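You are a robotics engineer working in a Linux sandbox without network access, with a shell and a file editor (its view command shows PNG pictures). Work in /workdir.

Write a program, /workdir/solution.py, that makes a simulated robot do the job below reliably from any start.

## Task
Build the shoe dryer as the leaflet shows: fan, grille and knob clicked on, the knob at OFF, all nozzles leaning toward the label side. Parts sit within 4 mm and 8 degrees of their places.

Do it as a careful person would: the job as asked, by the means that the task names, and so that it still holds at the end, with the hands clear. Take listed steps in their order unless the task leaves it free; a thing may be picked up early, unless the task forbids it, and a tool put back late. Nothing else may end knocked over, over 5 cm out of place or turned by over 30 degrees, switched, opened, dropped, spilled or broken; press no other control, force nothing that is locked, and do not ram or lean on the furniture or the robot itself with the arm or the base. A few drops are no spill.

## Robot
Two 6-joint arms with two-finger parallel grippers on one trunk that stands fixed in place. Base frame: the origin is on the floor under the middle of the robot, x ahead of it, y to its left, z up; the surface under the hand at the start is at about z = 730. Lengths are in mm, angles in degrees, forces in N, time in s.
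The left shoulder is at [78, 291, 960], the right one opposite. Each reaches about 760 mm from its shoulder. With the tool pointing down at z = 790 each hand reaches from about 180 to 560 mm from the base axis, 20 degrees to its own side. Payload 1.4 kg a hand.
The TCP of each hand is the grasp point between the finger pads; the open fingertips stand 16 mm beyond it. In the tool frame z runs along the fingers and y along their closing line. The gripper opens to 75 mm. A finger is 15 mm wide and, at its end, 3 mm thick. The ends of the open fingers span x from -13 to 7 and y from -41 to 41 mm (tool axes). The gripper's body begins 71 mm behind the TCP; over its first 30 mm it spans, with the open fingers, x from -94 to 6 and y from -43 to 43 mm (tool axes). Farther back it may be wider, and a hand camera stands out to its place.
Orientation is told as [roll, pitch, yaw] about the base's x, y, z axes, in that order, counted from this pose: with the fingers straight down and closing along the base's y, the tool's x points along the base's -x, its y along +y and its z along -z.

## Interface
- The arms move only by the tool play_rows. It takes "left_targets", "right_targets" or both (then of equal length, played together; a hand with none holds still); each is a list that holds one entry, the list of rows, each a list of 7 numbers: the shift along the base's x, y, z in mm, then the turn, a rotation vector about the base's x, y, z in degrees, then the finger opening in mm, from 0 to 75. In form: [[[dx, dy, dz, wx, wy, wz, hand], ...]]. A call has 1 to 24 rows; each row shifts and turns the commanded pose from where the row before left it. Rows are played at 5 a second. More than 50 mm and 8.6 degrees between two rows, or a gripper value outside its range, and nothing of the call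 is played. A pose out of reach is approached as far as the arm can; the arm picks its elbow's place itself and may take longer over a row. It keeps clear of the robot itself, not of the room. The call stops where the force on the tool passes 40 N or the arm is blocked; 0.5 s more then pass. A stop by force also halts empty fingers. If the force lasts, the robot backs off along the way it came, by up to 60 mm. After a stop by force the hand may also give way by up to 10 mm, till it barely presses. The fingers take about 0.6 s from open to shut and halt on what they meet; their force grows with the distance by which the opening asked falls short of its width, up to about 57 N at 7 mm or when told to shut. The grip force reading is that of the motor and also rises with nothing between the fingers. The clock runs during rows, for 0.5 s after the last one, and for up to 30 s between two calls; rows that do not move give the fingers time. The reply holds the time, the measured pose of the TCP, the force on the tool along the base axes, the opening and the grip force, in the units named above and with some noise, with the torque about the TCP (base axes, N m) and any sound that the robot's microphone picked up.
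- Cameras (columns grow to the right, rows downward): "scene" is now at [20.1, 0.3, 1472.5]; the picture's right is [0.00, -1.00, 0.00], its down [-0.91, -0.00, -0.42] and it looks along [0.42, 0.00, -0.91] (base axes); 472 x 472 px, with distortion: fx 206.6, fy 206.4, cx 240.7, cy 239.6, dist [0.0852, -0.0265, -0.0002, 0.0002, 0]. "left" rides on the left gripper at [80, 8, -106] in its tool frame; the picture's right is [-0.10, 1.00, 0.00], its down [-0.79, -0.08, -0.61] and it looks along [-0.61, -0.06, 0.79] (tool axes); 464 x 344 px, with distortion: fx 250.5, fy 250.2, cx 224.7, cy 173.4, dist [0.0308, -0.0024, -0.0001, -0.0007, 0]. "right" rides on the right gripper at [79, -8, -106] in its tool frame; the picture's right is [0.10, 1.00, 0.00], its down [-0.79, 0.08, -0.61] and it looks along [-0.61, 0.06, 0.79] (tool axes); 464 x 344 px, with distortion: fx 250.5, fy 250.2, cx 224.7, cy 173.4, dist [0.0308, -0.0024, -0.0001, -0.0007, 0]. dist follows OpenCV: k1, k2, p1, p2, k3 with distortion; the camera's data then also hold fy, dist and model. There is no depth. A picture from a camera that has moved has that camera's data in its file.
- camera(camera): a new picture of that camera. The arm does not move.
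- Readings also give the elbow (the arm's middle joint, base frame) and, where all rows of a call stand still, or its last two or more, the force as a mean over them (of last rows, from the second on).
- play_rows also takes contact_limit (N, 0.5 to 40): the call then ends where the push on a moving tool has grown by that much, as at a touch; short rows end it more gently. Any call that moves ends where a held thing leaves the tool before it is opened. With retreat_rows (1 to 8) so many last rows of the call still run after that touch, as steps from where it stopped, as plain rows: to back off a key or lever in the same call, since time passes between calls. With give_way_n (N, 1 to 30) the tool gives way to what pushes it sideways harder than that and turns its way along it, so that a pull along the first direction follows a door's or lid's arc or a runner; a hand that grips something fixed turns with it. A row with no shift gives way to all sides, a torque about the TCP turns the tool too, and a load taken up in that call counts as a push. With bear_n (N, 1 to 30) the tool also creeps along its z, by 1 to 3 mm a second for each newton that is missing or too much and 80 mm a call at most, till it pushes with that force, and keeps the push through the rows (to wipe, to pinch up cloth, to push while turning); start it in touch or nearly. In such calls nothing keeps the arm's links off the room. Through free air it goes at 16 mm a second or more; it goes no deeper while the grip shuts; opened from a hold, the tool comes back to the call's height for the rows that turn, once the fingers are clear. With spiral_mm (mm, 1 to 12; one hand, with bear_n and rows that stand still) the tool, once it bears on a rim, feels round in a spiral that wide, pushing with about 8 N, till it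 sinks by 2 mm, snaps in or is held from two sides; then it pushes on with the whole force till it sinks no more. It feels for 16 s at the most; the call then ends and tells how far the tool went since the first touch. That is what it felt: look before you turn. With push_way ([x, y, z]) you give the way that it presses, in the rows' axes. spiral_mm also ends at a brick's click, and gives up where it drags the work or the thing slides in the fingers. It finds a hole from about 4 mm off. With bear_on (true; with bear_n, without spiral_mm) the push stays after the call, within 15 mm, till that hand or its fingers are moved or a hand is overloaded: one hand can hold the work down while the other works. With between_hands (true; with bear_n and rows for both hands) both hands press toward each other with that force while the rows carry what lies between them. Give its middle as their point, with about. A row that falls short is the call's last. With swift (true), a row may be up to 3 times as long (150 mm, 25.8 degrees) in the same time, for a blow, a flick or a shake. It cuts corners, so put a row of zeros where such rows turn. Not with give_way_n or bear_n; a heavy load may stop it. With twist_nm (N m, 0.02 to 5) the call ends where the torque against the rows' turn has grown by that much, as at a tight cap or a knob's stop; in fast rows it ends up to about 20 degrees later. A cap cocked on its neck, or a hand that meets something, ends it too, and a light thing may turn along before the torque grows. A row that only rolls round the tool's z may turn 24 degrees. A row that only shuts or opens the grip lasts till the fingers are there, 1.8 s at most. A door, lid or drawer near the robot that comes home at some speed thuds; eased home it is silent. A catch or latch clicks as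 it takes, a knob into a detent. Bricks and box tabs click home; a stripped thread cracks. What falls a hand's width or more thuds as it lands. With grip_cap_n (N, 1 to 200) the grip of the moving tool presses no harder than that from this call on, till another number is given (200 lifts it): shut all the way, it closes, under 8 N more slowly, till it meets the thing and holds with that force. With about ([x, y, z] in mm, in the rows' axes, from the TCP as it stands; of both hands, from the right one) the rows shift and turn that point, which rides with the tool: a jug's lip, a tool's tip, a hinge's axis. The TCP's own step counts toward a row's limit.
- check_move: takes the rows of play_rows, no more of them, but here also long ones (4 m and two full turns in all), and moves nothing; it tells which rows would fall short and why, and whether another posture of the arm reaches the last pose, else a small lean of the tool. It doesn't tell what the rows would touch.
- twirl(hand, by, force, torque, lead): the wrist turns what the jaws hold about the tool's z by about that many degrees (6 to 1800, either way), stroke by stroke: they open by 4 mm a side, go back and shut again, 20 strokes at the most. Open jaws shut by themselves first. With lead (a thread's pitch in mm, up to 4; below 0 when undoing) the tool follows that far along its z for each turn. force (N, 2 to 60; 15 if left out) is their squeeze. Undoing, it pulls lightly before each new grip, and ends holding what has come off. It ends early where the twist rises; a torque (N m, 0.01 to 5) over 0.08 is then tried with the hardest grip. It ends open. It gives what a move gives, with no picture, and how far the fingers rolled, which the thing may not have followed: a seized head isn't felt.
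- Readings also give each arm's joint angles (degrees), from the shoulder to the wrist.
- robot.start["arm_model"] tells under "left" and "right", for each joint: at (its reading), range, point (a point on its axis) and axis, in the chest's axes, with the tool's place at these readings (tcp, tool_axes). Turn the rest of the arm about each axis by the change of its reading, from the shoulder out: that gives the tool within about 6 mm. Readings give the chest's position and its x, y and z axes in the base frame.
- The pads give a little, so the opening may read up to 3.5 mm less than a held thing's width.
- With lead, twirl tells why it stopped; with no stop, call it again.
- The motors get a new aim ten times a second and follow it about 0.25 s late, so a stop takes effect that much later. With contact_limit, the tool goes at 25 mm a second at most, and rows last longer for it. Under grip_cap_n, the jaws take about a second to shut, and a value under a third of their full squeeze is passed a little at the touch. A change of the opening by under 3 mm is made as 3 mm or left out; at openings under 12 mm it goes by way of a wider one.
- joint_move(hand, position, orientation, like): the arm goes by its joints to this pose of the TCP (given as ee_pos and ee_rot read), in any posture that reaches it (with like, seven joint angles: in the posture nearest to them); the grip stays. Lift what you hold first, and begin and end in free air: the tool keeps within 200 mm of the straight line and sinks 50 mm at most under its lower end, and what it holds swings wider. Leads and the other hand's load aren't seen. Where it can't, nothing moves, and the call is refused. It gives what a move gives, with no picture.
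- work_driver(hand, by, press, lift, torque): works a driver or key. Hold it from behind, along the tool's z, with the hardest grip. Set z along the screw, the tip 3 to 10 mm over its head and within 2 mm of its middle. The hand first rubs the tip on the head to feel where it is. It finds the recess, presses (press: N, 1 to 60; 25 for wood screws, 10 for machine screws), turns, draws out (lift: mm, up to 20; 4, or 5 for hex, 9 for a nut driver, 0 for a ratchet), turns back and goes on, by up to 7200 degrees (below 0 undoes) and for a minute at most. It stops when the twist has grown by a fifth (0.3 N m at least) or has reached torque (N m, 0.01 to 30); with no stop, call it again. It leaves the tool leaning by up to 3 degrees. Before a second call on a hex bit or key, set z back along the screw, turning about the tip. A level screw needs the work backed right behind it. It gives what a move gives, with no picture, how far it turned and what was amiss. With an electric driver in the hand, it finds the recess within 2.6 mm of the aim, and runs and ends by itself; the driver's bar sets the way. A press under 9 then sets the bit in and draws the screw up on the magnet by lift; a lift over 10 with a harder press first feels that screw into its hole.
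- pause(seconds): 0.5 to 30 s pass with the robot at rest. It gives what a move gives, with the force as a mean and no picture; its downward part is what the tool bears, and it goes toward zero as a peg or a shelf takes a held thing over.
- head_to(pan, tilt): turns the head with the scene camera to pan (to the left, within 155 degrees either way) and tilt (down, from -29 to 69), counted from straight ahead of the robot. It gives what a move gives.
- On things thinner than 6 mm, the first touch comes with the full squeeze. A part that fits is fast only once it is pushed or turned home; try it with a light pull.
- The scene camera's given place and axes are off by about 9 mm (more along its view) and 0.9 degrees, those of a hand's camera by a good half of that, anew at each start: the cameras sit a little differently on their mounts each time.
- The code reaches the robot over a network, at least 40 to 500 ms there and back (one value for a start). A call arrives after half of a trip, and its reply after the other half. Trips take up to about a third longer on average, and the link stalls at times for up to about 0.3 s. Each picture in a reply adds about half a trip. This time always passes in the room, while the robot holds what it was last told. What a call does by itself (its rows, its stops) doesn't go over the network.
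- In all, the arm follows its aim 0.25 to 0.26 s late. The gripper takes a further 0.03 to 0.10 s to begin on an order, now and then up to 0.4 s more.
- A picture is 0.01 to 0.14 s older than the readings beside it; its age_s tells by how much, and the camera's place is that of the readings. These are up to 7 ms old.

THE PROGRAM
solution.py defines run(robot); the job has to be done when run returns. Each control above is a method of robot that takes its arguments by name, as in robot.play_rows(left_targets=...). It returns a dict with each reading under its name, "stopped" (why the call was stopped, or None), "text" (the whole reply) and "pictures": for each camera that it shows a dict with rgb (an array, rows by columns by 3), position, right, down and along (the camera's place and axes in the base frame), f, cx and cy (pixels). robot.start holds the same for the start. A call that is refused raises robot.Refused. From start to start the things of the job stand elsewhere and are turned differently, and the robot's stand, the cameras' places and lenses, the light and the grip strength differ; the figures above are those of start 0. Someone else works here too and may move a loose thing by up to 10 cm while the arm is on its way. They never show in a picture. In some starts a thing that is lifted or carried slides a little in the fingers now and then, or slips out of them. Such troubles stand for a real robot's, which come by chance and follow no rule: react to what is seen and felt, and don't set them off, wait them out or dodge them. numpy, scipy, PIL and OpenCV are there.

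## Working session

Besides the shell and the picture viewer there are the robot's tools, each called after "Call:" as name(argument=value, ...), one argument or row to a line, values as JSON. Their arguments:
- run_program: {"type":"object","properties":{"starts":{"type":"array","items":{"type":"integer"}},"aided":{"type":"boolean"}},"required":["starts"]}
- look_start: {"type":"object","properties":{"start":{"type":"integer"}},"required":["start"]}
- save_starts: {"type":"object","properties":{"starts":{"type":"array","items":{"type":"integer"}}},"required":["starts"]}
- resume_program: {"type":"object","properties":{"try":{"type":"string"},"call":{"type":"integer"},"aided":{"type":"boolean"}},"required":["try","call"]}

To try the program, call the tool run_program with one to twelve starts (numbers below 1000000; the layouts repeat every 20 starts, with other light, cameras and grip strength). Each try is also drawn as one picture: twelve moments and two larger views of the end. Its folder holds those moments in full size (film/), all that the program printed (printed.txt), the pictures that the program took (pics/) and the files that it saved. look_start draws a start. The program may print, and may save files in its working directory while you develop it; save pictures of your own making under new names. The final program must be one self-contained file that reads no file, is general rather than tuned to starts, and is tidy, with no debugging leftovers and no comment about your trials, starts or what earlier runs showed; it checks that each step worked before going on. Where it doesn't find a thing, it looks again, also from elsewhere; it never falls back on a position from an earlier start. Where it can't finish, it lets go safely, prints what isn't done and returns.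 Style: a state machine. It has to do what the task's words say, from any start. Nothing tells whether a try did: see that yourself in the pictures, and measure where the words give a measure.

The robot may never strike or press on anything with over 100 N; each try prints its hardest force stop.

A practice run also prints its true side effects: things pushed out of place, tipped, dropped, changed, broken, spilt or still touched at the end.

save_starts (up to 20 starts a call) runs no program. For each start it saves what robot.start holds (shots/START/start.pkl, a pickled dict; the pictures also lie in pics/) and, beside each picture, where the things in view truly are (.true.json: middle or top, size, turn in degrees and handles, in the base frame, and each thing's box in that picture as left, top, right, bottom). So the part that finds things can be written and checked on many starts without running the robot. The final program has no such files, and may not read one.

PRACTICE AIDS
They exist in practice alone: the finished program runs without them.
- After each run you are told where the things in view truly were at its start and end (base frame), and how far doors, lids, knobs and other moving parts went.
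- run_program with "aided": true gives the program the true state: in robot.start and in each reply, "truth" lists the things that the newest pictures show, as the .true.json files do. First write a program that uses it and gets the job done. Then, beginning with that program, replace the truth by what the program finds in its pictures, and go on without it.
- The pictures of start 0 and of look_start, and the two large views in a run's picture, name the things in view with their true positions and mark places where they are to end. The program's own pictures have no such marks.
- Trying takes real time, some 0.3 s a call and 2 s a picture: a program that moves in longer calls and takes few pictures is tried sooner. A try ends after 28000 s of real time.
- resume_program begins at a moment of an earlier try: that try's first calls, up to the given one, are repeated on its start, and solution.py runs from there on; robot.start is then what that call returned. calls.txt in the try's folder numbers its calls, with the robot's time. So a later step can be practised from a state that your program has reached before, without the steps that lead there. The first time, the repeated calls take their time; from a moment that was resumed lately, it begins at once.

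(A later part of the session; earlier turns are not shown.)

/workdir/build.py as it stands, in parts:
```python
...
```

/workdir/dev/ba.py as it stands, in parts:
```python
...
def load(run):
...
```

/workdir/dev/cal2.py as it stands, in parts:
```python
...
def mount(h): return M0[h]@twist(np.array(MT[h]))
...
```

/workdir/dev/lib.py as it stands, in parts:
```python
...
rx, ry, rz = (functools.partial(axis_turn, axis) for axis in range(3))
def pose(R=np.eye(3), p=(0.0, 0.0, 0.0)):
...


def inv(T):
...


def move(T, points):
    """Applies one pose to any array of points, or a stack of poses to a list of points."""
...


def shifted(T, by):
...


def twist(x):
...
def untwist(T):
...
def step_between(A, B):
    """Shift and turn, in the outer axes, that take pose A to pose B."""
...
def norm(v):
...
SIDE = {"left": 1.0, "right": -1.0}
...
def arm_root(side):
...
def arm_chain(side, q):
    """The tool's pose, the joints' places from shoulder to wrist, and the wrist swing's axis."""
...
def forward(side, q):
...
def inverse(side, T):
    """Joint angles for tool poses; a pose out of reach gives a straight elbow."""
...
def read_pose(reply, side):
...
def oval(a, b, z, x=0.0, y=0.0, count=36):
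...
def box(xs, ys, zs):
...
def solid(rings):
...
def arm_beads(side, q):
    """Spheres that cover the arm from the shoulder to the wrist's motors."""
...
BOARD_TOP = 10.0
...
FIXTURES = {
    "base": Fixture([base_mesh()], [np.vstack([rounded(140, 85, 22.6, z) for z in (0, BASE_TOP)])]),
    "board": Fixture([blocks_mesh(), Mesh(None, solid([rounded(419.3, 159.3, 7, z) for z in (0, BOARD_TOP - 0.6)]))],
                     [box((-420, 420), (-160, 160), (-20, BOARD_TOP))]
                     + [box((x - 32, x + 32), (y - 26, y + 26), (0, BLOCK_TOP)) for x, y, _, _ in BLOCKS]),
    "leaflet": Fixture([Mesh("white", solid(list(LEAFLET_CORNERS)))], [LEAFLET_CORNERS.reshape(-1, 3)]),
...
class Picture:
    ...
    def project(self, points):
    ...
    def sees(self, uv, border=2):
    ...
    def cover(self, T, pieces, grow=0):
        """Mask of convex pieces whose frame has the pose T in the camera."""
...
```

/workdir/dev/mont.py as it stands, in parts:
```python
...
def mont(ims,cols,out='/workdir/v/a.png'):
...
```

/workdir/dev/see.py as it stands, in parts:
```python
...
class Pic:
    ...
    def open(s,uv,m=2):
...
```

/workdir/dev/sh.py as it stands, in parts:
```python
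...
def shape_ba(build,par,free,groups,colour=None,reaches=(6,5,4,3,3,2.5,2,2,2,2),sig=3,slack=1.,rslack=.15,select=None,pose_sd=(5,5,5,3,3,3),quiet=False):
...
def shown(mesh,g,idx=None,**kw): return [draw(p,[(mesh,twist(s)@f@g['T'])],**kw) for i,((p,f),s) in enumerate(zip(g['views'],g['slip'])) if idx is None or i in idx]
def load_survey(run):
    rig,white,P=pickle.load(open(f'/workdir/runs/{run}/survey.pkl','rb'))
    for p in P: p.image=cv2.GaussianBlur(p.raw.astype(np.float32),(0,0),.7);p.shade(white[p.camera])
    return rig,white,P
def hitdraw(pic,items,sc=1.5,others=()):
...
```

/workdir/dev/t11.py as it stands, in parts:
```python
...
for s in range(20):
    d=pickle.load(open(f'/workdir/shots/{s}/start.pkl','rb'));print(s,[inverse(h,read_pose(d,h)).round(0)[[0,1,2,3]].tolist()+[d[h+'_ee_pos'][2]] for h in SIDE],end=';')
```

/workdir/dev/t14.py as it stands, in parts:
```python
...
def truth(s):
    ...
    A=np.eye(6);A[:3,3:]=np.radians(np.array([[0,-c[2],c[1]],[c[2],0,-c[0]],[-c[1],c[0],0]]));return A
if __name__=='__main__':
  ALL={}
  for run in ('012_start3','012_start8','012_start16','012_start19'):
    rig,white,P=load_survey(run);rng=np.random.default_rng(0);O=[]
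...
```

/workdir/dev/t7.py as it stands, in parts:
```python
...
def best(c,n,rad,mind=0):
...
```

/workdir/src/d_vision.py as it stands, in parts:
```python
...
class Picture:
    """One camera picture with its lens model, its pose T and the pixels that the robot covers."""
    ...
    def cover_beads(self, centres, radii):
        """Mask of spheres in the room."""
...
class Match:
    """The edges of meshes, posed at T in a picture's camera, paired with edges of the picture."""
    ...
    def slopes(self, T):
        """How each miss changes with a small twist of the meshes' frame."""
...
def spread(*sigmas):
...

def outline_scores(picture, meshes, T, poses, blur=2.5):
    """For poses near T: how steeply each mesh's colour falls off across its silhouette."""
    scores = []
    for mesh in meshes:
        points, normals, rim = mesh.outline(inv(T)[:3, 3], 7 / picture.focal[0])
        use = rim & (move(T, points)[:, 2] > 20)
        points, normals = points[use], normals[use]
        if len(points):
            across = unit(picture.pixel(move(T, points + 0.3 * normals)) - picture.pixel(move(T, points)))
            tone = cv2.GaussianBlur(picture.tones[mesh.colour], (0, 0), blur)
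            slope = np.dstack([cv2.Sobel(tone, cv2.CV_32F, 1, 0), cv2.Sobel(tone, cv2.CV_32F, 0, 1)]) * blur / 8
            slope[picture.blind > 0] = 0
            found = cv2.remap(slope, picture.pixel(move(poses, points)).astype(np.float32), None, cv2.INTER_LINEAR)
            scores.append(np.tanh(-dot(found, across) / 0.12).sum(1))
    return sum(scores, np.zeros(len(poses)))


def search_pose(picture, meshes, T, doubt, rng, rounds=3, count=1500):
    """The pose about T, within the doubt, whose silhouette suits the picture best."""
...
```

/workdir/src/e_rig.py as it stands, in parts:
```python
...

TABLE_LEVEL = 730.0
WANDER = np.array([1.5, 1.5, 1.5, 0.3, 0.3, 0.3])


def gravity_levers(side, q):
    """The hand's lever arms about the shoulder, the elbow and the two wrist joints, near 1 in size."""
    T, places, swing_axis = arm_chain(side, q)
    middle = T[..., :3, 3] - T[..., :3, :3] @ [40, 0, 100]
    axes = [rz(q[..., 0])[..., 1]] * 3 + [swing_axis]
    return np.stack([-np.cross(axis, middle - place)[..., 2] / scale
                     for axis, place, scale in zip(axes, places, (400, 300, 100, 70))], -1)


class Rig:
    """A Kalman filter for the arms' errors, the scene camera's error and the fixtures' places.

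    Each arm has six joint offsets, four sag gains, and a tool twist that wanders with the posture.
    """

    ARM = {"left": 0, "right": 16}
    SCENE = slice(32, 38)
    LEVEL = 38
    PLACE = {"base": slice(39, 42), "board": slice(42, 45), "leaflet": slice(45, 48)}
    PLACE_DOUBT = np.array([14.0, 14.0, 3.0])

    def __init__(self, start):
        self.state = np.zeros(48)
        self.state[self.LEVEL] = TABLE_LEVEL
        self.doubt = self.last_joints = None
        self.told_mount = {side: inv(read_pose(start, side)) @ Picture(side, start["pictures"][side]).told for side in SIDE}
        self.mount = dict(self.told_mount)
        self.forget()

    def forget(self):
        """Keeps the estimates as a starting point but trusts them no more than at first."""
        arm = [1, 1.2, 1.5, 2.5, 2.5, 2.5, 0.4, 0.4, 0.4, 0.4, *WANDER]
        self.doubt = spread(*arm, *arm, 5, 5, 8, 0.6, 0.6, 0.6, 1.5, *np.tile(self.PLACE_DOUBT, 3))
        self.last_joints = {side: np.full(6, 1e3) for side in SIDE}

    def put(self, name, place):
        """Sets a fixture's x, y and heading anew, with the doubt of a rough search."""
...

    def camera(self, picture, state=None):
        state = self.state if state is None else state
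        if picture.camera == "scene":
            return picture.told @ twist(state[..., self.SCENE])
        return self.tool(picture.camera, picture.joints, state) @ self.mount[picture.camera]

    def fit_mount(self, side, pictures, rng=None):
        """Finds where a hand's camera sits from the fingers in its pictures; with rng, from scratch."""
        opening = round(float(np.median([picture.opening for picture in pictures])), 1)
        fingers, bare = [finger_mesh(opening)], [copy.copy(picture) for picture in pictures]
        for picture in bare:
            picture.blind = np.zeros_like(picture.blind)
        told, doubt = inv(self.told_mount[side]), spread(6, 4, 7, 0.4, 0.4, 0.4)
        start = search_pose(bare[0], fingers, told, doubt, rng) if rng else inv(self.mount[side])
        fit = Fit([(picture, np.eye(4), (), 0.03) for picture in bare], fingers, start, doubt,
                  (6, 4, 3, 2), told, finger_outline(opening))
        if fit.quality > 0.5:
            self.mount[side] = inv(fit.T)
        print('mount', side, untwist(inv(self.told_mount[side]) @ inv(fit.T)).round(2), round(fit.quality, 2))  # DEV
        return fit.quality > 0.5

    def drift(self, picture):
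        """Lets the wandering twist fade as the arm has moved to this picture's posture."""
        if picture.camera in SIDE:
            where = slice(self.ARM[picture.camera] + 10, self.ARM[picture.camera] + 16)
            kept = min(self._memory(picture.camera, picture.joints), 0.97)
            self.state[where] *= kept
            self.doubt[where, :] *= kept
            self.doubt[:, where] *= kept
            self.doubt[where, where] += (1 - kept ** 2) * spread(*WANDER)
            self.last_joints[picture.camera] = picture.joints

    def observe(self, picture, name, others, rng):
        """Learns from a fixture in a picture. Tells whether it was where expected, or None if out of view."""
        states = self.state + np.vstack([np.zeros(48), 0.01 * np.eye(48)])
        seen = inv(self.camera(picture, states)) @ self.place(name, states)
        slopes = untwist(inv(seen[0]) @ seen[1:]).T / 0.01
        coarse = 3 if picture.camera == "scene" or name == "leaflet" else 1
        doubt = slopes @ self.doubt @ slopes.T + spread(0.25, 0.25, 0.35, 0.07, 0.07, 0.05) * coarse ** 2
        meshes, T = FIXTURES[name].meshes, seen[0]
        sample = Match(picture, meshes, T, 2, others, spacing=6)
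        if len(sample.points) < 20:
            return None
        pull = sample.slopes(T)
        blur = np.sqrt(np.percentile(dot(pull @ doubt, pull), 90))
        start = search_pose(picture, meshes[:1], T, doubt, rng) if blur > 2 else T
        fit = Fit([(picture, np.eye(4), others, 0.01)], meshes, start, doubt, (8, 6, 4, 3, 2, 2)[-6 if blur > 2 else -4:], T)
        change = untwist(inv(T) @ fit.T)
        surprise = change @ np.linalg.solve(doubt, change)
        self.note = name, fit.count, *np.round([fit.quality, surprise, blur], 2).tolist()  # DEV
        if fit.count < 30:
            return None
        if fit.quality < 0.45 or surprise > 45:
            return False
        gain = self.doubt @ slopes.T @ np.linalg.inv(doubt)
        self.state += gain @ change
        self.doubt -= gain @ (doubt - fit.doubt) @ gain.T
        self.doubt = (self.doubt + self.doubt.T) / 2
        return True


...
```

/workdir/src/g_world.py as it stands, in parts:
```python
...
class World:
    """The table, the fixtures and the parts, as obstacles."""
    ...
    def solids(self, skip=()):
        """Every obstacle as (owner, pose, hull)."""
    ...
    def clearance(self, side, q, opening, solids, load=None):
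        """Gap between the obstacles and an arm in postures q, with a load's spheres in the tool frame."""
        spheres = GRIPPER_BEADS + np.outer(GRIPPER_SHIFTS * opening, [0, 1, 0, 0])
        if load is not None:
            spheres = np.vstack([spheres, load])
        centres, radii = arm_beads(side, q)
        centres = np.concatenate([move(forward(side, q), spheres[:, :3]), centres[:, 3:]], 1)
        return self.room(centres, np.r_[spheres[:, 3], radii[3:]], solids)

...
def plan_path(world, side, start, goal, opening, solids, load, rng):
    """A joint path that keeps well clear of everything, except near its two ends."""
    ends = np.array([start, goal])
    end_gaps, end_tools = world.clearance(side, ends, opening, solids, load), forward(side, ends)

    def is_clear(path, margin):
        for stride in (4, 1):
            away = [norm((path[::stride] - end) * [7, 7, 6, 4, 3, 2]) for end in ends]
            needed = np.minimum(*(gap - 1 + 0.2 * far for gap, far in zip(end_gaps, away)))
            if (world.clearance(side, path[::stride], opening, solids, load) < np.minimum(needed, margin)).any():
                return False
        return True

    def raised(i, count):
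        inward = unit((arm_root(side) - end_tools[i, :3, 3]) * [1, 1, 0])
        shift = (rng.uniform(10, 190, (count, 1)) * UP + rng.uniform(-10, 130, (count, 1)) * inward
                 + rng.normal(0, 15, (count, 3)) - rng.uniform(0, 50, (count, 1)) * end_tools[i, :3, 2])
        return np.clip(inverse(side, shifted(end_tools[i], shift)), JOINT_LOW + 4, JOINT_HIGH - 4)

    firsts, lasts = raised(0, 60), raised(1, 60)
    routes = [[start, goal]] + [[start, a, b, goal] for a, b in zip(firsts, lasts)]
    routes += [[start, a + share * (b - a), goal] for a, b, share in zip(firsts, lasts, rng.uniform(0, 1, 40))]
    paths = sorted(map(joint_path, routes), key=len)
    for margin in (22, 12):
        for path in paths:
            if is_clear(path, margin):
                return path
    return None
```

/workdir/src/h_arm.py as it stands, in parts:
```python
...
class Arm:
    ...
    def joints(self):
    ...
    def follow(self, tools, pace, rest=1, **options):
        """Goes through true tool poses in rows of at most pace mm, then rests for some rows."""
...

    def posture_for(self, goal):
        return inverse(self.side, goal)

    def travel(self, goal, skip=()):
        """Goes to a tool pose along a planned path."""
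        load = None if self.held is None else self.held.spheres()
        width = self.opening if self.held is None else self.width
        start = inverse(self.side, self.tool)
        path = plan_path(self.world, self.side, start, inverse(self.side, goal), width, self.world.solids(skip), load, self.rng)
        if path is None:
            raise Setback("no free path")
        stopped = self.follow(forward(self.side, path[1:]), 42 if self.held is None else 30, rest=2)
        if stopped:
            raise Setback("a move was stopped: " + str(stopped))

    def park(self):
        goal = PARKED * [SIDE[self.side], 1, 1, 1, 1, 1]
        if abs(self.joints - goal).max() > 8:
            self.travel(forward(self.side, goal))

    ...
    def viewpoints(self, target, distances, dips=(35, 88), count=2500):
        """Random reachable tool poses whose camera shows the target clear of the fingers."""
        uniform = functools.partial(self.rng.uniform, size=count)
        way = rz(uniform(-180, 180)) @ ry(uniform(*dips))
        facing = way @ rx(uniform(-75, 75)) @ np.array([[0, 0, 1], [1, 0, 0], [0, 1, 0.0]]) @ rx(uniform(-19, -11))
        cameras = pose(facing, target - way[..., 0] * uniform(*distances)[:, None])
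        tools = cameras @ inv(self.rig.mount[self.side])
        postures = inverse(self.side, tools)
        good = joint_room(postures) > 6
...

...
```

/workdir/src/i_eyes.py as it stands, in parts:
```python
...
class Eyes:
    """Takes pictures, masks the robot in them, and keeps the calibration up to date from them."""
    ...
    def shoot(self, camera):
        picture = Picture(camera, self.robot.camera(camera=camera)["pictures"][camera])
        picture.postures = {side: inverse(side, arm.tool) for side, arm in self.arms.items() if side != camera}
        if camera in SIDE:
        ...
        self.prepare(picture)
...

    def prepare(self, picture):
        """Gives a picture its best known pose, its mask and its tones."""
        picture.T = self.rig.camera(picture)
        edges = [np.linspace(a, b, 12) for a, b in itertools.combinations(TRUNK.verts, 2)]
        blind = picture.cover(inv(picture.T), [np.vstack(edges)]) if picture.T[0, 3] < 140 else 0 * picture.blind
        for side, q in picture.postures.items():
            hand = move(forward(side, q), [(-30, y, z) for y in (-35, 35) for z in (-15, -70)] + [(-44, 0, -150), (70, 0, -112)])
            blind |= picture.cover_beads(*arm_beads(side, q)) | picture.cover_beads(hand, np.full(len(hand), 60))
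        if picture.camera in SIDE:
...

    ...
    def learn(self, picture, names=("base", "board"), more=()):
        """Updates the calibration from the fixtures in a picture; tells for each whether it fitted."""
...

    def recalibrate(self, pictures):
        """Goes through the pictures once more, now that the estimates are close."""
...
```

```bash
cd /workdir; python3 - <<'E'
s=open('src/e_rig.py').read()
a=s.index('TABLE_LEVEL = 730.0');b=s.index('    def camera(self, picture, state=None):')
s=s[:a]+'''TABLE_LEVEL = 730.0
MIDDLE_POSTURE = np.array([0.0, 30.0, 80.0, 70.0, 0.0, 0.0])
WANDER = np.array([0.08, 0.08, 0.12, 0.17, 0.17, 0.17])


def gravity_levers(side, q):
    """The hand's lever arms about the shoulder, the elbow and the two wrist joints, near 1 in size."""
    T, places, swing_axis = arm_chain(side, q)
    middle = T[..., :3, 3] - T[..., :3, :3] @ [40, 0, 100]
    axes = [rz(q[..., 0])[..., 1]] * 3 + [swing_axis]
    return np.stack([-np.cross(axis, middle - place)[..., 2] / scale
                     for axis, place, scale in zip(axes, places, (400, 300, 100, 70))], -1)


class Rig:
    """A Kalman filter for the arms' errors, the scene camera's error and the fixtures' places.

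    Each arm has joint offsets, sag gains, play in the wrist, a twist of its root, a twist of its
    hand, and further joint offsets that wander with the posture.
    """

    SIZE = 76
    ARM = {"left": slice(0, 30), "right": slice(30, 60)}
    SCENE = slice(60, 66)
    LEVEL = 66
    PLACE = {"base": slice(67, 70), "board": slice(70, 73), "leaflet": slice(73, 76)}
    ARM_GUESS = np.r_[np.zeros(6), 0.5, 0, 0.4, 0.2, 0.12, 0.12, 0, 0, 0, 0, -0.8, 0, np.zeros(12)]
    ARM_DOUBT = np.r_[0.7, 0.7, 0.9, 2.5, 2.5, 2.5, 0.3, 0.4, 0.4, 0.4, 0.1, 0.1,
                      4, 3, 4, 0.35, 0.6, 0.1, 1, 1, 1, 0.2, 0.2, 0.1, WANDER]
    PLACE_DOUBT = np.array([14.0, 14.0, 3.0])

    def __init__(self, start):
        self.guess = np.r_[self.ARM_GUESS, self.ARM_GUESS, np.zeros(6), TABLE_LEVEL, np.tile([3000.0, 0, 0], 3)]
        self.state = self.guess.copy()
        self.doubt = spread(*self.ARM_DOUBT, *self.ARM_DOUBT, 5, 5, 10, 0.6, 0.6, 0.6, 1.5, *np.tile(self.PLACE_DOUBT, 3))
        self.last_joints = {side: np.full(6, 1e3) for side in SIDE}
        self.told_mount = {side: inv(read_pose(start, side)) @ Picture(side, start["pictures"][side]).told for side in SIDE}
        self.mount = dict(self.told_mount)

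    def put(self, name, place):
        """Sets a fixture's x, y and heading anew, with the doubt of a rough search."""
        where = self.PLACE[name]
        self.state[where] = place
        self.doubt[where, :] = self.doubt[:, where] = 0
        self.doubt[where, where] = spread(*self.PLACE_DOUBT)

    @property
    def level(self):
        return self.state[self.LEVEL]

    def place(self, name, state=None):
        state = self.state if state is None else state
        x, y, turn = np.moveaxis(state[..., self.PLACE[name]], -1, 0)
        return pose(rz(turn), np.stack([x, y, state[..., self.LEVEL] + BOARD_TOP * (name == "base")], -1))

    def _memory(self, side, q):
        return np.exp(-norm((q - self.last_joints[side]) * [1, 1, 1, 0.5, 0.4, 0.3]) / 25)

    def _ends(self, side, arm):
        """The twists before and after the chain of joints. In a middle posture the offsets hardly shift the tool."""
        shift = forward(side, MIDDLE_POSTURE + arm[..., :6])[..., :3, 3] - forward(side, MIDDLE_POSTURE)[:3, 3]
        root = pose(p=arm_root(side))
        return shifted(root @ twist(arm[..., 12:18]) @ inv(root), -shift), twist(arm[..., 18:24])

    def _give(self, side, q, arm):
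        """The joints' errors that depend on the posture."""
        levers = gravity_levers(side, q + arm[..., :6])
        give = arm[..., 24:] * self._memory(side, q)[..., None]
        give[..., 1:5] += arm[..., 6:10] * levers
        give[..., 3:5] += arm[..., 10:12] * np.tanh(8 * levers[..., 2:])
        return give

    def tool(self, side, q, state=None):
        """The tool's true pose at these joint readings."""
        arm = (self.state if state is None else state)[..., self.ARM[side]]
        root, hand = self._ends(side, arm)
        return root @ forward(side, q + arm[..., :6] + self._give(side, q, arm)) @ hand

    def aim(self, side, T, rough=False):
        """The joint readings at which the tool truly has the pose T."""
        arm = self.state[self.ARM[side]]
        root, hand = self._ends(side, arm)
        q = inverse(side, inv(root) @ T @ inv(hand)) - arm[:6]
        return q if rough else q - self._give(side, q - self._give(side, q, arm), arm)

    def links(self, side, q):
        """Spheres round the arm's links at these joint readings."""
        arm = self.state[self.ARM[side]]
        centres, radii = arm_beads(side, q + arm[:6])
        return move(self._ends(side, arm)[0], centres), radii

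'''+s[b:]
s=s.replace('''            where = slice(self.ARM[picture.camera] + 10, self.ARM[picture.camera] + 16)
''','''            where = slice(self.ARM[picture.camera].stop - 6, self.ARM[picture.camera].stop)
''').replace('"""Lets the wandering twist fade','"""Lets the wandering offsets fade')
s=s.replace("np.vstack([np.zeros(48), 0.01 * np.eye(48)])","np.vstack([np.zeros(self.SIZE), 0.01 * np.eye(self.SIZE)])")
s=s.replace("self.guess = np.r_[self.ARM_GUESS","self.state = np.r_[self.ARM_GUESS").replace("        self.state = self.guess.copy()\n","")
s=s.replace("        print('mount', side, untwist(inv(self.told_mount[side]) @ inv(fit.T)).round(2), round(fit.quality, 2))  # DEV\n","")
s=s.replace('''        doubt = slopes @ self.doubt @ slopes.T + spread(0.25, 0.25, 0.35, 0.07, 0.07, 0.05) * coarse ** 2
        meshes, T = FIXTURES[name].meshes, seen[0]
        sample = Match(picture, meshes, T, 2, others, spacing=6)
        if len(sample.points) < 20:
            return None
''','''        meshes, T = FIXTURES[name].meshes, seen[0]
        sample = Match(picture, meshes[:1], T, 2, others, spacing=6)
        if len(sample.points) < 20:
            return None
        noise = spread_about(sample.points.mean(0), *coarse * np.array([0.3, 0.3, 0.4, 0.1, 0.1, 0.07]))
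        doubt = slopes @ self.doubt @ slopes.T + noise
''')
s=s.replace("start = search_pose(picture, meshes[:1], T, doubt, rng) if blur > 2 else T","start = search_pose(picture, meshes[:1], T, 2 * doubt, rng) if blur > 1.5 else T")
s=s.replace("(8, 6, 4, 3, 2, 2)[-6 if blur > 2 else -4:]","(6, 4, 3, 2, 2)")
open('src/e_rig.py','w').write(s)

s=open('src/d_vision.py').read()
s=s.replace('''def outline_scores(''','''def spread_about(point, *sigmas):
    """Covariance of twists whose turns go about a point."""
    lever = np.eye(6)
    lever[:3, 3:] = np.radians(np.cross(point, np.eye(3)).T)
    return lever @ spread(*sigmas) @ lever.T


def outline_scores(''')
open('src/d_vision.py','w').write(s)

s=open('src/g_world.py').read()
s=s.replace("centres, radii = arm_beads(side, q)","centres, radii = self.rig.links(side, q)").replace("move(forward(side, q), spheres","move(self.rig.tool(side, q), spheres")
s=s.replace("load), forward(side, ends)","load), world.rig.tool(side, ends)").replace("np.clip(inverse(side, shifted(end_tools[i], shift)), ","np.clip(world.rig.aim(side, shifted(end_tools[i], shift)), ")
open('src/g_world.py','w').write(s)
s=open('src/h_arm.py').read()
s=s.replace('''    def posture_for(self, goal):
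        return inverse(self.side, goal)

''','')
s=s.replace('''        start = inverse(self.side, self.tool)
        path = plan_path(self.world, self.side, start, inverse(self.side, goal), width, self.world.solids(skip), load, self.rng)''','''        end = self.rig.aim(self.side, goal)
        path = plan_path(self.world, self.side, self.joints, end, width, self.world.solids(skip), load, self.rng)''')
s=s.replace("self.follow(forward(self.side, path[1:])","self.follow(self.rig.tool(self.side, path[1:])").replace("self.travel(forward(self.side, goal))","self.travel(self.rig.tool(self.side, goal))").replace("postures = inverse(self.side, tools)","postures = self.rig.aim(self.side, tools, rough=True)")
open('src/h_arm.py','w').write(s)
s=open('src/i_eyes.py').read()
s=s.replace("{side: inverse(side, arm.tool) for","{side: arm.joints for").replace("hand = move(forward(side, q), [","hand = move(self.rig.tool(side, q), [").replace("picture.cover_beads(*arm_beads(side, q))","picture.cover_beads(*self.rig.links(side, q))")
a=s.index('    def recalibrate(')
s=s[:a]+'''    def review(self, pictures):
        """Goes through the survey's pictures once more, now that the estimates are close."""
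        for picture in pictures:
            self.rig.last_joints = {side: np.full(6, 1e3) for side in SIDE}
            self.prepare(picture)
            self.learn(picture, ("board", "base", "leaflet") if picture.camera == "scene" else ("base", "board"))
'''
open('src/i_eyes.py','w').write(s)
E
python3 build.py; cd dev; cat > t18.py <<'E'
from t14 import *
class Fake: pass
def replay(run,verbose=True,half=False):
    old,white,P=load_survey(run);s=int(run.split('start')[1]);rng=np.random.default_rng(0)
    rig=Rig(pickle.load(open(f'/workdir/shots/{s}/start.pkl','rb')));w=World(rig);e=Eyes(None,w,{},rng);rig.mount=old.mount;e.white=white
    sc=P[-1];e.prepare(sc)
    for n,f in (('base',search_base),('board',search_board),('leaflet',search_leaflet)): rig.put(n,f(sc,730))
    e.learn(sc,('board','base','leaflet'))
    Q=P[:-1]
    if half: Q=[p for h in SIDE for p in [p for p in Q if p.camera==h][:9]]
    for p in Q:
        p.notes=[];e.prepare(p);e.learn(p)
    N1=[n for p in Q for n in p.notes]
    for p in P: p.notes=[]
    e.review(Q+[sc]);N2=[n for p in Q for n in p.notes]
    th=truth(s);tb=[t for t in th if 'base' in t['name']][0]
    if verbose:
        for N in (N1,N2): print(run,[(n,np.mean([x[0] for x in N if x[1]==n]).round(2),np.median([x[3:] for x in N if x[1]==n],0)) for n in ('base','board')])
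        print('   ',rig.state[66:],tb['centre'],tb['yaw'],sc.notes)
    return rig,e,Q+[sc]
if __name__=='__main__':
    for run in ('012_start3','012_start8','012_start16','012_start19'):
        rig,e,P=replay(run)
        for p in P: p.image=p.tones=p.bright=None
        pickle.dump((rig,e.white,P),open(f'/workdir/runs/{run}/survey2.pkl','wb'))
E
time python3 t18.py | sed 's/np.float64//g;s/array//g'
```

```text
012_start3 [('base', (0.97), ([0.87, 2.61, 2.08])), ('board', (0.96), ([0.7 , 1.71, 0.82]))]
012_start3 [('base', (1.0), ([0.88, 1.41, 1.84])), ('board', (0.96), ([0.71, 1.38, 0.67]))]
    [730.12 546.02 -44.51 -96.16 468.29 -32.71 -91.28 770.02 -32.32  -0.47] [544.0, -44.0, 775.0] -96.0 [(True, 'board', 231, 0.76, 0.56, 0.51), (True, 'base', 102, 0.87, 0.79, 0.3), (True, 'leaflet', 87, 0.7, 0.35, 0.49)]
012_start8 [('base', (0.97), ([0.81, 1.47, 2.15])), ('board', (0.59), ([0.5 , 2.53, 0.96]))]
012_start8 [('base', (0.97), ([0.8 , 0.88, 1.79])), ('board', (0.76), ([0.59, 1.95, 0.79]))]
    [730.21 548.13 -85.94  -2.08 487.32 -50.08 -90.75 766.65 -38.02   2.57] [546.0, -88.0, 775.0] -2.0 [(True, 'board', 239, 0.59, 1.32, 0.52), (True, 'base', 98, 0.89, 1.75, 0.3), (True, 'leaflet', 88, 0.68, 0.17, 0.47)]
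012_start16 [('base', (1.0), ([0.84, 1.08, 2.12])), ('board', (0.97), ([0.65, 1.22, 0.68]))]
012_start16 [('base', (1.0), ([0.84, 0.77, 1.9 ])), ('board', (0.97), ([0.65, 0.78, 0.53]))]
    [730.65 434.8   19.67 -90.12 379.93  19.78 -90.12 671.85  17.64   2.39] [435.0, 20.0, 775.0] -90.0 [(True, 'board', 298, 0.64, 0.74, 0.62), (True, 'base', 126, 0.93, 0.31, 0.37), (True, 'leaflet', 113, 0.7, 0.25, 0.61)]
012_start19 [('base', (1.0), ([0.87, 0.95, 2.1 ])), ('board', (0.93), ([0.73, 1.27, 0.73]))]
012_start19 [('base', (1.0), ([0.87, 0.82, 1.89])), ('board', (0.94), ([0.73, 0.86, 0.61]))]
    [ 729.77  537.42 -129.05  -89.86  482.4  -129.1   -89.84  771.08 -123.37    2.85] [535.0, -130.0, 775.0] -90.0 [(True, 'board', 273, 0.71, 1.76, 0.6), (True, 'base', 112, 0.93, 1.5, 0.35), (True, 'leaflet', 102, 0.67, 0.37, 0.51)]
real	0m38.887s
user	1m7.024s
sys	0m6.117s
```

```bash
cd /workdir/dev; sed -i "s#def load_survey(run):#def load_survey(run,f='survey'):#; s#{run}/survey.pkl#{run}/{f}.pkl#" sh.py; cat >> sh.py <<'E'
def tonedraw(p):
    t=p.tones;im=t['dark'][...,None]*[0,200,0]+t['white'][...,None]*[255,255,255]+t['orange'][...,None]*[0,60,255]+t['blue'][...,None]*[255,60,0]+t['wood'][...,None]*[0,110,130]
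    im=np.clip(im,0,255).astype(np.uint8);im[p.blind>0]//=3
    return im if p.camera=='scene' else cv2.rotate(im,cv2.ROTATE_180)
E
cat > t12.py <<'E'
from sh import *
ims=[]
for run,idx in eval(sys.argv[1]):
  rig,white,P=load_survey(run,'survey2')
  for i in idx:
    p=P[i];it=[(FIXTURES[n].meshes,inv(p.T)@rig.place(n)) for n in FIXTURES]
    o=60 if i==-1 else 0;ims+=[hitdraw(p,it,1,[(m[0],T) for m,T in it[:2]])[o:344+o,:464],tonedraw(p)[o:344+o,:464]]
mont(ims,4)
E
python3 t12.py "[('012_start8',[4,8,22,25,-1]),('012_start16',[3])]"
```

```text
(no output)
```

View /workdir/v/a.png

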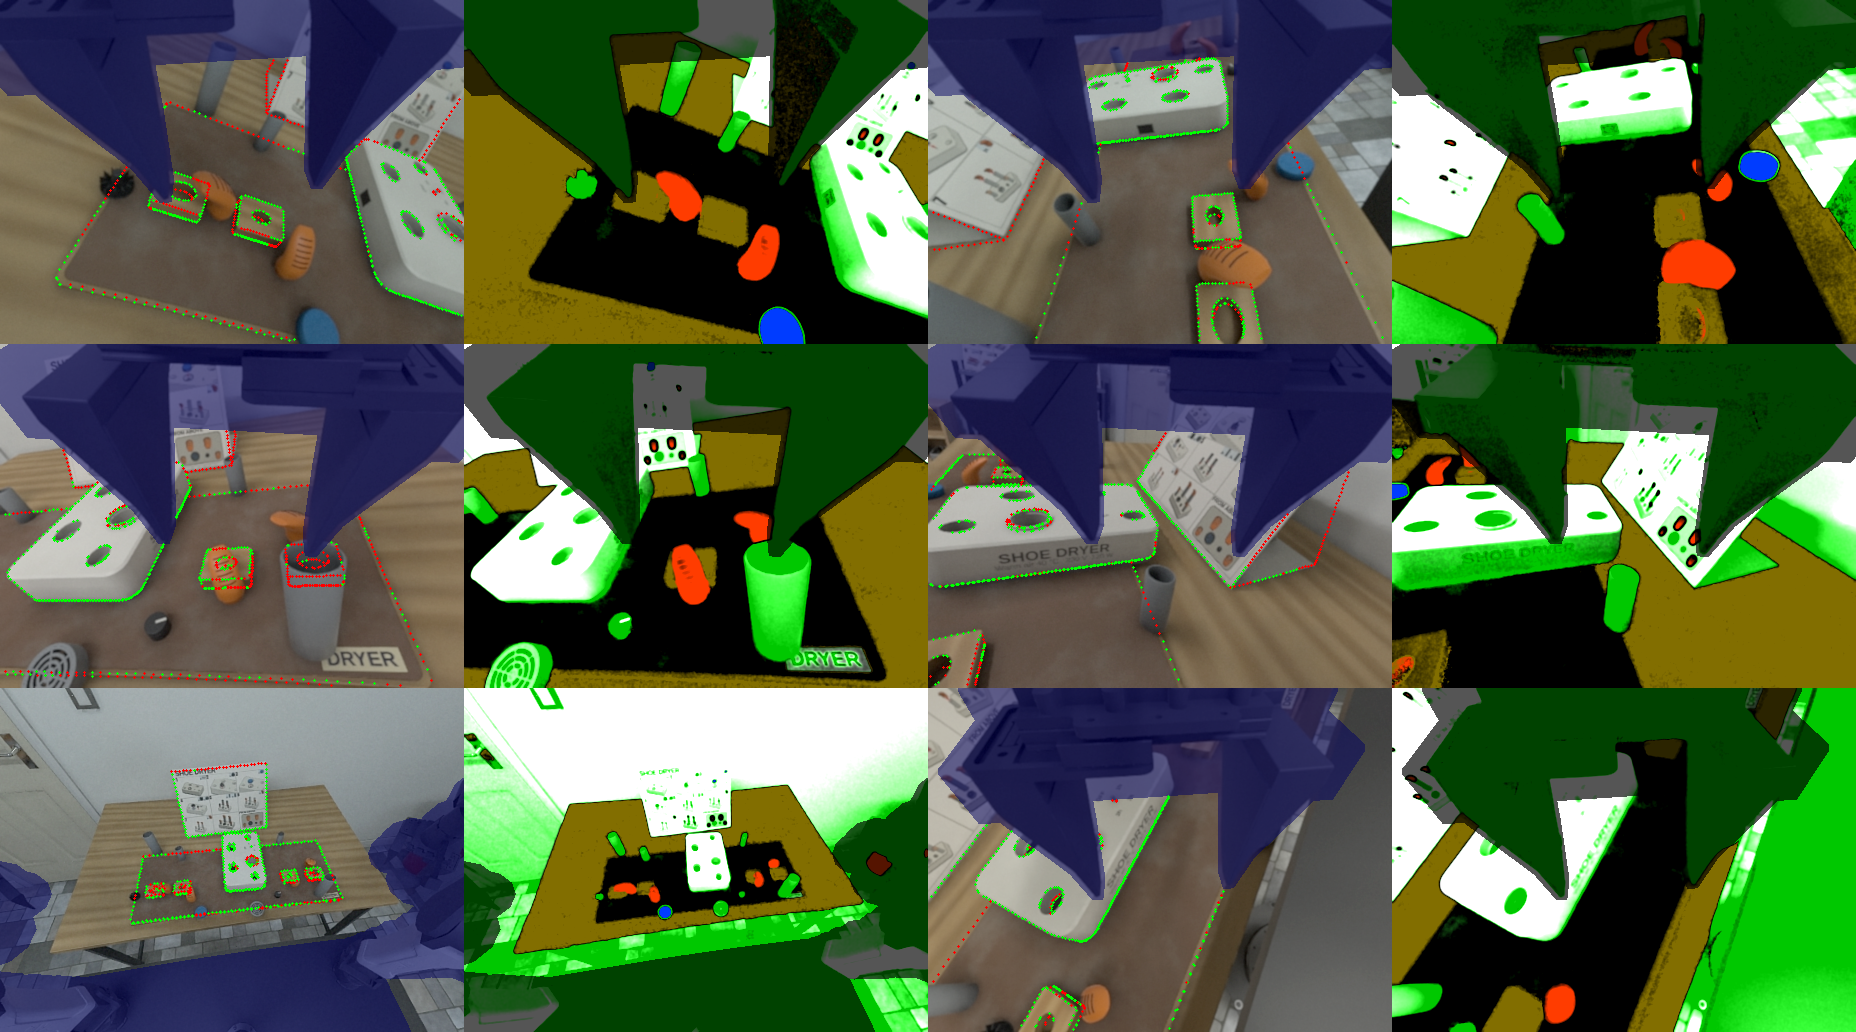

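```bash
cd /workdir
python3 - <<'E'
s=open('/workdir/src/i_eyes.py').read()
s=s.replace("np.linspace(a, b, 12) for","np.linspace(a, b, 40) for").replace("blind = picture.cover(inv(picture.T), [np.vstack(edges)]) if picture.T[0, 3] < 140 else 0 * picture.blind","blind = picture.cover(inv(picture.T), [np.vstack(edges)])")
open('/workdir/src/i_eyes.py','w').write(s)
E
python3 build.py; cd dev; cat > t19.py <<'E'
from t14 import *
RUNS=('012_start3','012_start8','012_start16','012_start19')
DATA={r:load_survey(r,'survey2') for r in RUNS}
def groups(name,centre,far=340,sd=(4,4,.4,.05,.05,3)):
    G=[]
    for r,(rig,w,P) in DATA.items():
        th=truth(int(r.split('start')[1]));to=[t for t in th if 'board' in t['name']][0];X=rig.place('board')@inv(pose(rz(to['yaw']),to['centre'][:2]+[730]))
        for t in th:
            if t['name']==name and t['tilt']==0:
                T=X@pose(rz(t['yaw']),t['centre']);c=T[:3,3];T=T@pose(p=-np.array(centre));z=T[2,3]-rig.level;T[2,3]=rig.level+min((0,10,14),key=lambda k:abs(k-z))
                if abs(T[2,3]-rig.level-14)<1: continue
                V=[(p,inv(p.T)) for p in P if p.camera!='scene' and norm(p.T[:3,3]-c)<far and move(inv(p.T),c)[2]>50 and p.sees(p.project(c+box(*[(-9,9)]*3)),8).all()]
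                if len(V)>1: G.append(dict(T=T,views=V,sd=sd))
    print(name,[len(g['views']) for g in G]);return G
K=7
def nozzle(p):
    tab=np.array([[p[f'{v}{k}'] if f'{v}{k}' in p else 0 for v in 'yzabt'] for k in range(K)])
    rows=CubicSpline(np.arange(K),tab)(np.linspace(0,K-1,13))
    R=[oval(p['sa'],p['sb'],z,count=28) for z in (0,p['z0'])]+[oval(a,b,0,count=28)@rx(t).T+[0,y,z] for y,z,a,b,t in rows]
    return [solid(R)]
def npar(tab,sa,sb):
    p=dict(sa=sa,sb=sb)
    for k,row in enumerate(tab):
        for v,x in zip('yzabt',row):
            if not(k==0 and v in 'yt'): p[f'{v}{k}']=float(x)
    return p
if __name__=='__main__':
    big=np.array([(0,14,21,16.5,0),(-1,26,22,17,8),(-6,40,21.5,15.5,22),(-15,54,20,13,38),(-27,66,17,9.5,50),(-39,74,13,6,58),(-48,78,8,2.5,62)])
    small=big*[.68,.74,.78,.78,1]+[0,4,0,0,0];out={};ims=[]
    for name,tab,sp,c in (('large orange nozzle',big,(18.3,13.3),(0,-16.5,40)),('small orange nozzle',small,(13.3,9.8),(0,-10,31))):
        p=npar(tab,*sp);G=groups(name,c);sig={k:(6 if k[0]=='t' else 2.5) for k in p}
        m=shape_ba(nozzle,p,list(p),G,'orange',reaches=(9,8,6,5,4,3,3,2,2,2),sig=sig,slack=.6,rslack=.12,quiet=True)
        print(p['sa'],p['sb']);print(np.array([[p.get(f'{v}{k}',0) for v in 'yzabt'] for k in range(K)]));print(m.verts.min(0),m.verts.max(0));out[name]=p
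        for g in G[:4]: ims+=shown(m,g,range(3),sc=3,crop=300,step=2)
        ims=ims[:12*len(out)]
    pickle.dump(out,open('noz.pkl','wb'));mont(ims,6)
E
time python3 t19.py
```

```text
large orange nozzle [5, 7, 2]
16.47775191883434 10.821299112200336
[[  0.    12.44  21.79  15.88   0.  ]
 [  0.95  24.92  22.21  16.75   8.46]
 [ -3.98  39.22  21.69  13.29  17.41]
 [-16.93  53.9   20.92  11.83  37.62]
 [-29.19  64.76  19.46   9.68  50.44]
 [-38.97  71.27  16.51   6.18  57.45]
 [-47.86  77.43  10.5    3.94  66.06]]
[-22.21 -49.46   0.  ] [22.21 18.2  81.03]
small orange nozzle [3, 5, 4, 6, 4, 6, 3]
11.663655998569254 7.5685450210626195
[[  0.    11.99  16.58  13.09   0.  ]
 [ -0.17  24.59  17.21  13.96  10.23]
 [ -3.06  34.    16.76  12.06  16.97]
 [-11.36  44.57  16.09   9.77  40.65]
 [-21.18  52.46  14.77   7.24  50.76]
 [-28.42  57.54  11.36   4.56  57.08]
 [-32.17  59.55   7.96   3.1   64.49]]
[-17.21 -33.5    0.  ] [17.21 13.91 62.35]
real	0m3.151s
user	0m2.675s
sys	0m0.882s
```

View /workdir/v/a.png

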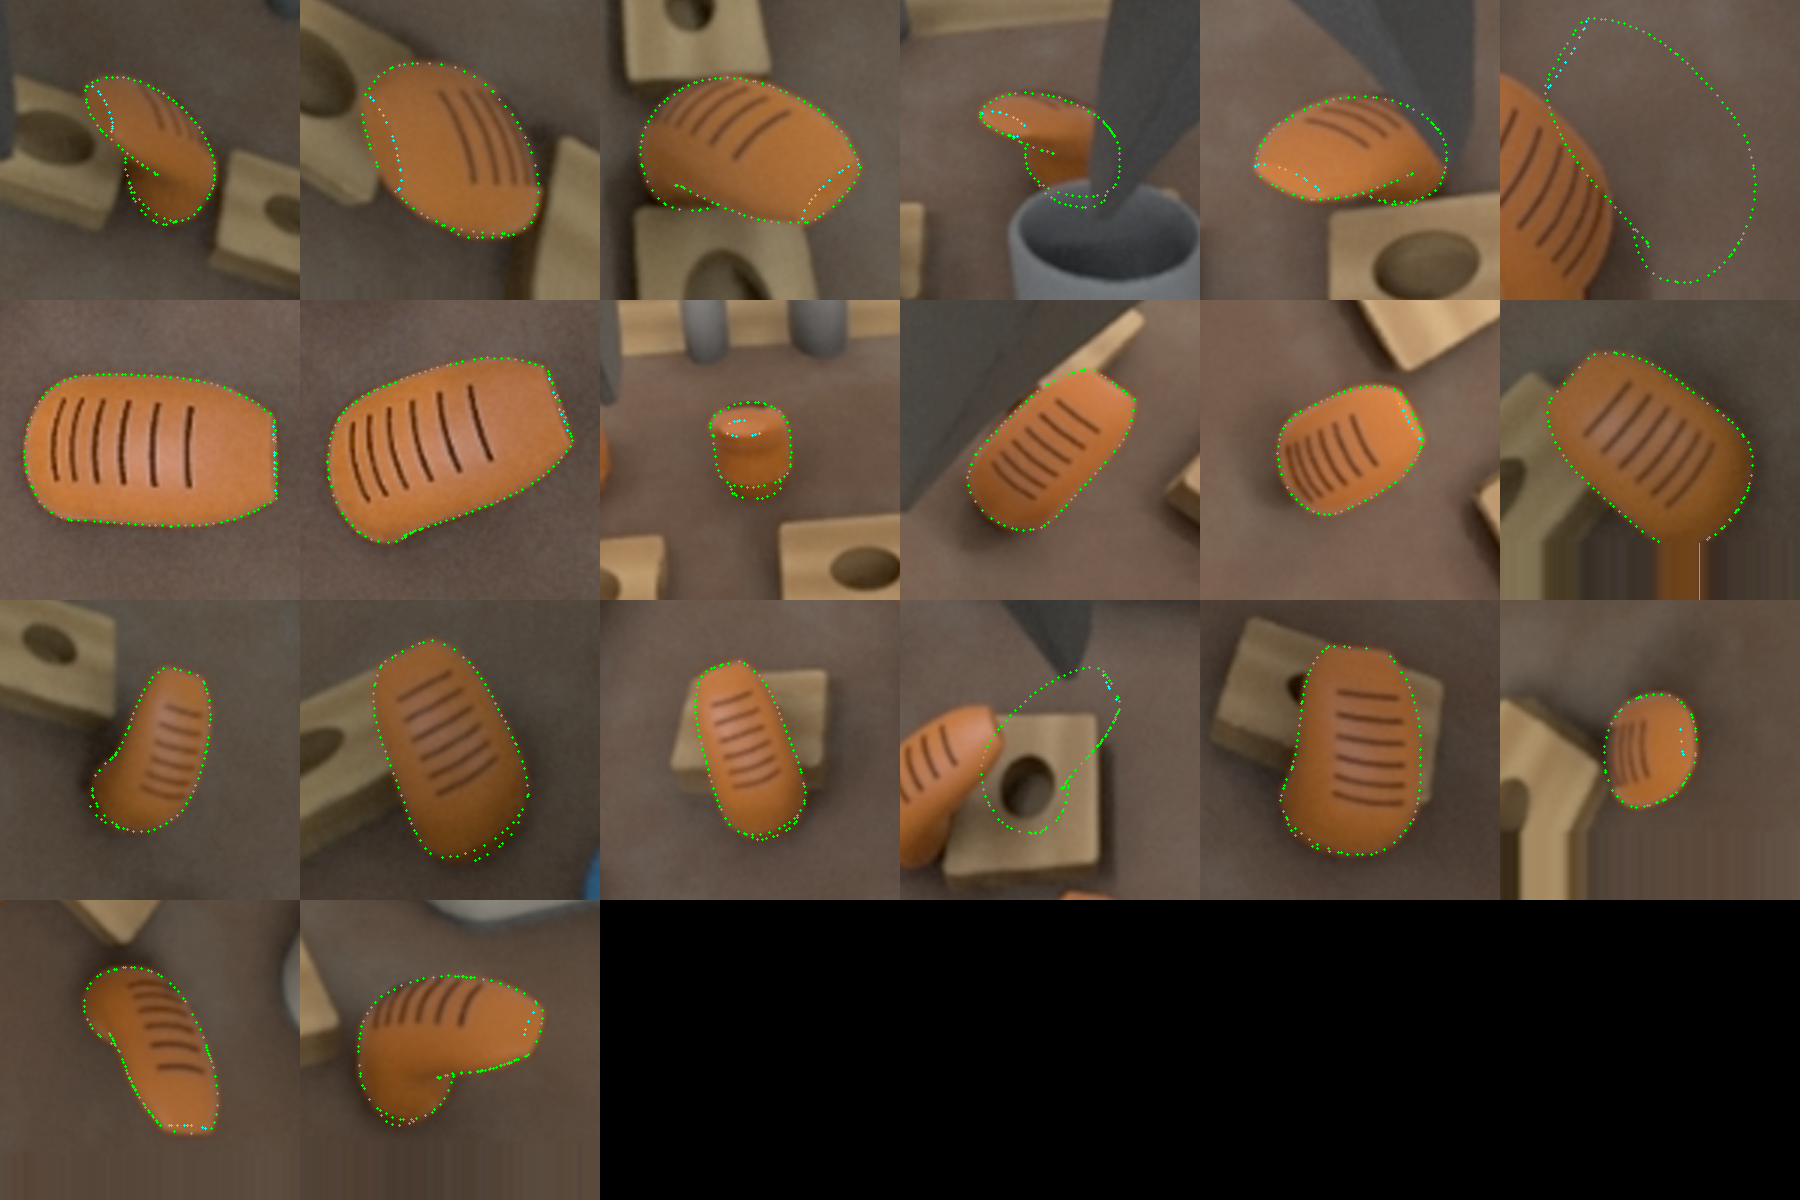

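```bash
cd /workdir/dev; cat > t20.py <<'E'
from t19 import *
for name,c in (('large orange nozzle',(0,-16.5,40)),('small orange nozzle',(0,-10,31))):
    for g in groups(name,c):
        for p,f in g['views']:
            uv=p.project(move(g['T'],np.array([[0,0,20.],[0,-5,35],[0,-15,50]])));t=p.sample(p.tones['orange'],uv[None]).mean()
            if t<.4:
                for r,(rig,w,P) in DATA.items():
                    for i,q in enumerate(P):
                        if q is p: print(name,r,i,p.camera,p.joints,p.notes,step_between(p.told,p.T),step_between(rig.camera(p),p.T),g['T'][:3,3])
E
python3 t20.py; grep -n -i "short\|reach\|block" ../runs/012_start8/calls.txt | head -5; sed -n 30,36p ../runs/012_start8/calls.txt | cut -c1-300
```

```text
large orange nozzle [5, 7, 2]
large orange nozzle 012_start8 26 right [-1.3  21.8  91.39 54.6   0.63 75.68] [(False, 'base', 85, 0.15, 0.88, 1.16), (False, 'board', 164, 0.05, 1.99, 2.0)] [ 7.24  5.77 -8.95  1.01  2.4  -0.17] [ 0.25 -0.03 -0.   -0.02  0.03  0.05] [ 496.3  -379.5   740.21]
small orange nozzle [3, 5, 4, 6, 4, 6, 3]
small orange nozzle 012_start8 26 right [-1.3  21.8  91.39 54.6   0.63 75.68] [(False, 'base', 85, 0.15, 0.88, 1.16), (False, 'board', 164, 0.05, 1.99, 2.0)] [ 7.24  5.77 -8.95  1.01  2.4  -0.17] [ 0.25 -0.03 -0.   -0.02  0.03  0.05] [ 409.99 -288.84  740.21]
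30 62.0 s camera
31 65.1 s play_rows
32 65.3 s camera
33 68.5 s play_rows
34 68.7 s camera
35 73.9 s play_rows
36 74.1 s camera
```

```bash
cd /workdir/dev; python3 - <<'E'
from sh import *
rig,w,P=load_survey('012_start8','survey2')
for p in P[23:29]: print(p.joints,p.told[:3,3],p.opening)
E
ls ../runs/012_start8/pics | sed -n 56,64p; sed -n 56,64p ../runs/012_start8/calls.txt; cat ../runs/012_start8/pics/06[01]_right.json; python3 t12.py "[('012_start8',[26])]"
```

```text
[-13.97  29.49  78.78  72.27 -16.21  -7.67] [ 327.2 -375.8 1037. ] 75.0
[-32.92  44.1   58.46  62.01  25.44 -48.36] [ 448.5 -428.1 1043.4] 75.0
[-8.56 60.59 23.67 79.45 20.69 69.52] [ 543.5 -462.6  998.9] 75.0
[-1.3  21.8  91.39 54.6   0.63 75.68] [ 431.  -428.6 1026.6] 75.0
[22.09 34.68 67.28 57.47  1.91 -1.6 ] [ 389.7 -169.3 1016.1] 75.0
[31.97 51.11 43.97 75.14 -7.44 85.27] [ 546.9 -148.9 1047.4] 75.0
069_right.png
071_right.json
071_right.png
074_right.json
074_right.png
076_right.json
076_right.png
078_right.json
078_right.png
56 111.7 s camera
57 117.0 s play_rows
58 117.2 s camera
59 119.4 s play_rows
60 119.6 s camera
61 122.8 s play_rows
62 123.0 s camera
63 127.2 s play_rows
64 127.4 s camera
{"position": [550.3, -166.8, 1052.2], "right": [-0.7907, -0.5673, -0.2301], "down": [-0.5915, 0.611, 0.5262], "along": [-0.1579, 0.5523, -0.8186], "f": 250.5, "cx": 224.7, "cy": 173.4, "fy": 250.2, "dist": [0.0308, -0.0024, -0.0001, -0.0007, 0], "model": "radial", "age_s": 0.032}
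```

View /workdir/v/a.png

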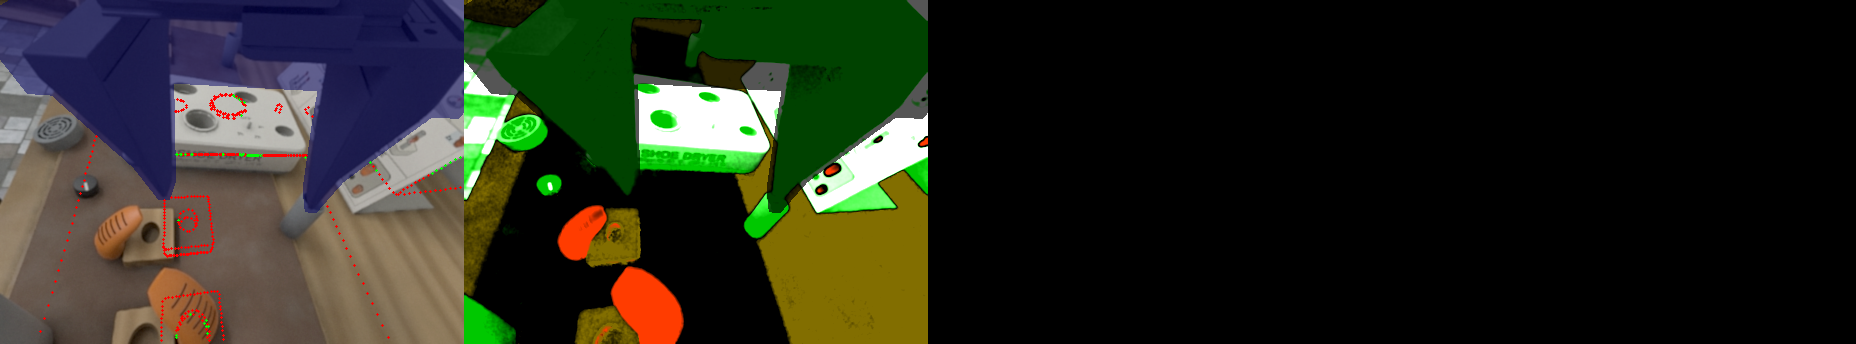

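```bash
cd /workdir/dev; grep -l "431.0" ../runs/012_start8/pics/*.json | xargs cat; echo; python3 - <<'E'
from t14 import *
rig,w,P=load_survey('012_start8','survey2');p=P[26];rng=np.random.default_rng(0)
T=inv(p.T)@rig.place('board');ms=FIXTURES['board'].meshes
D=spread_about(np.array([280,-35,20.]),30,30,30,4,4,4);best=None
for i in range(12):
    f=Fit([(p,np.eye(4),(),.01)],ms,search_pose(p,ms[:1],T,D,rng,4,4000),D,(12,8,6,4,3,2,2))
    if best is None or f.quality>best.quality: best=f
C=rig.place('board')@inv(best.T);print(best.quality,C[:3,3],rig.aim('right',C@inv(rig.mount['right'])),p.joints,P[25].joints)
E
```

```text
{"position": [431.0, -428.6, 1026.6], "right": [-0.9626, 0.1742, -0.2077], "down": [0.0043, 0.7759, 0.6308], "along": [0.271, 0.6063, -0.7476], "f": 250.5, "cx": 224.7, "cy": 173.4, "fy": 250.2, "dist": [0.0308, -0.0024, -0.0001, -0.0007, 0], "model": "radial", "age_s": 0.027}
0.4916606568671953 [ 470.17 -423.98 1040.93] [-1.37 27.61 77.69 60.41  0.73 75.63] [-1.3  21.8  91.39 54.6   0.63 75.68] [-8.56 60.59 23.67 79.45 20.69 69.52]
```

```bash
cd /workdir; grep -l "431.0" runs/012_start8/pics/*.json; cp solution.py dev/sol_survey.py; cat > solution.py <<'E'
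import sys,pickle,time
sys.path.insert(0,'/workdir/dev')
from lib import *
def run(robot):
    s=robot.start;print(s['time_s'],s['stopped'],s.get('right_joint angles'),s['text'][:300])
    last=None
    for i in range(3):
        p=robot.camera(camera='right')['pictures']['right'];im=np.asarray(p['rgb']).astype(float)
        print(p['position'],p.get('age_s'),None if last is None else abs(im-last).mean());last=im
    r=robot.pause(seconds=1);print(r['right_joint angles'])
    p=robot.camera(camera='right')['pictures']['right'];print(p['position'],abs(np.asarray(p['rgb'])-last).mean())
E
```

```text
runs/012_start8/pics/076_right.json
```

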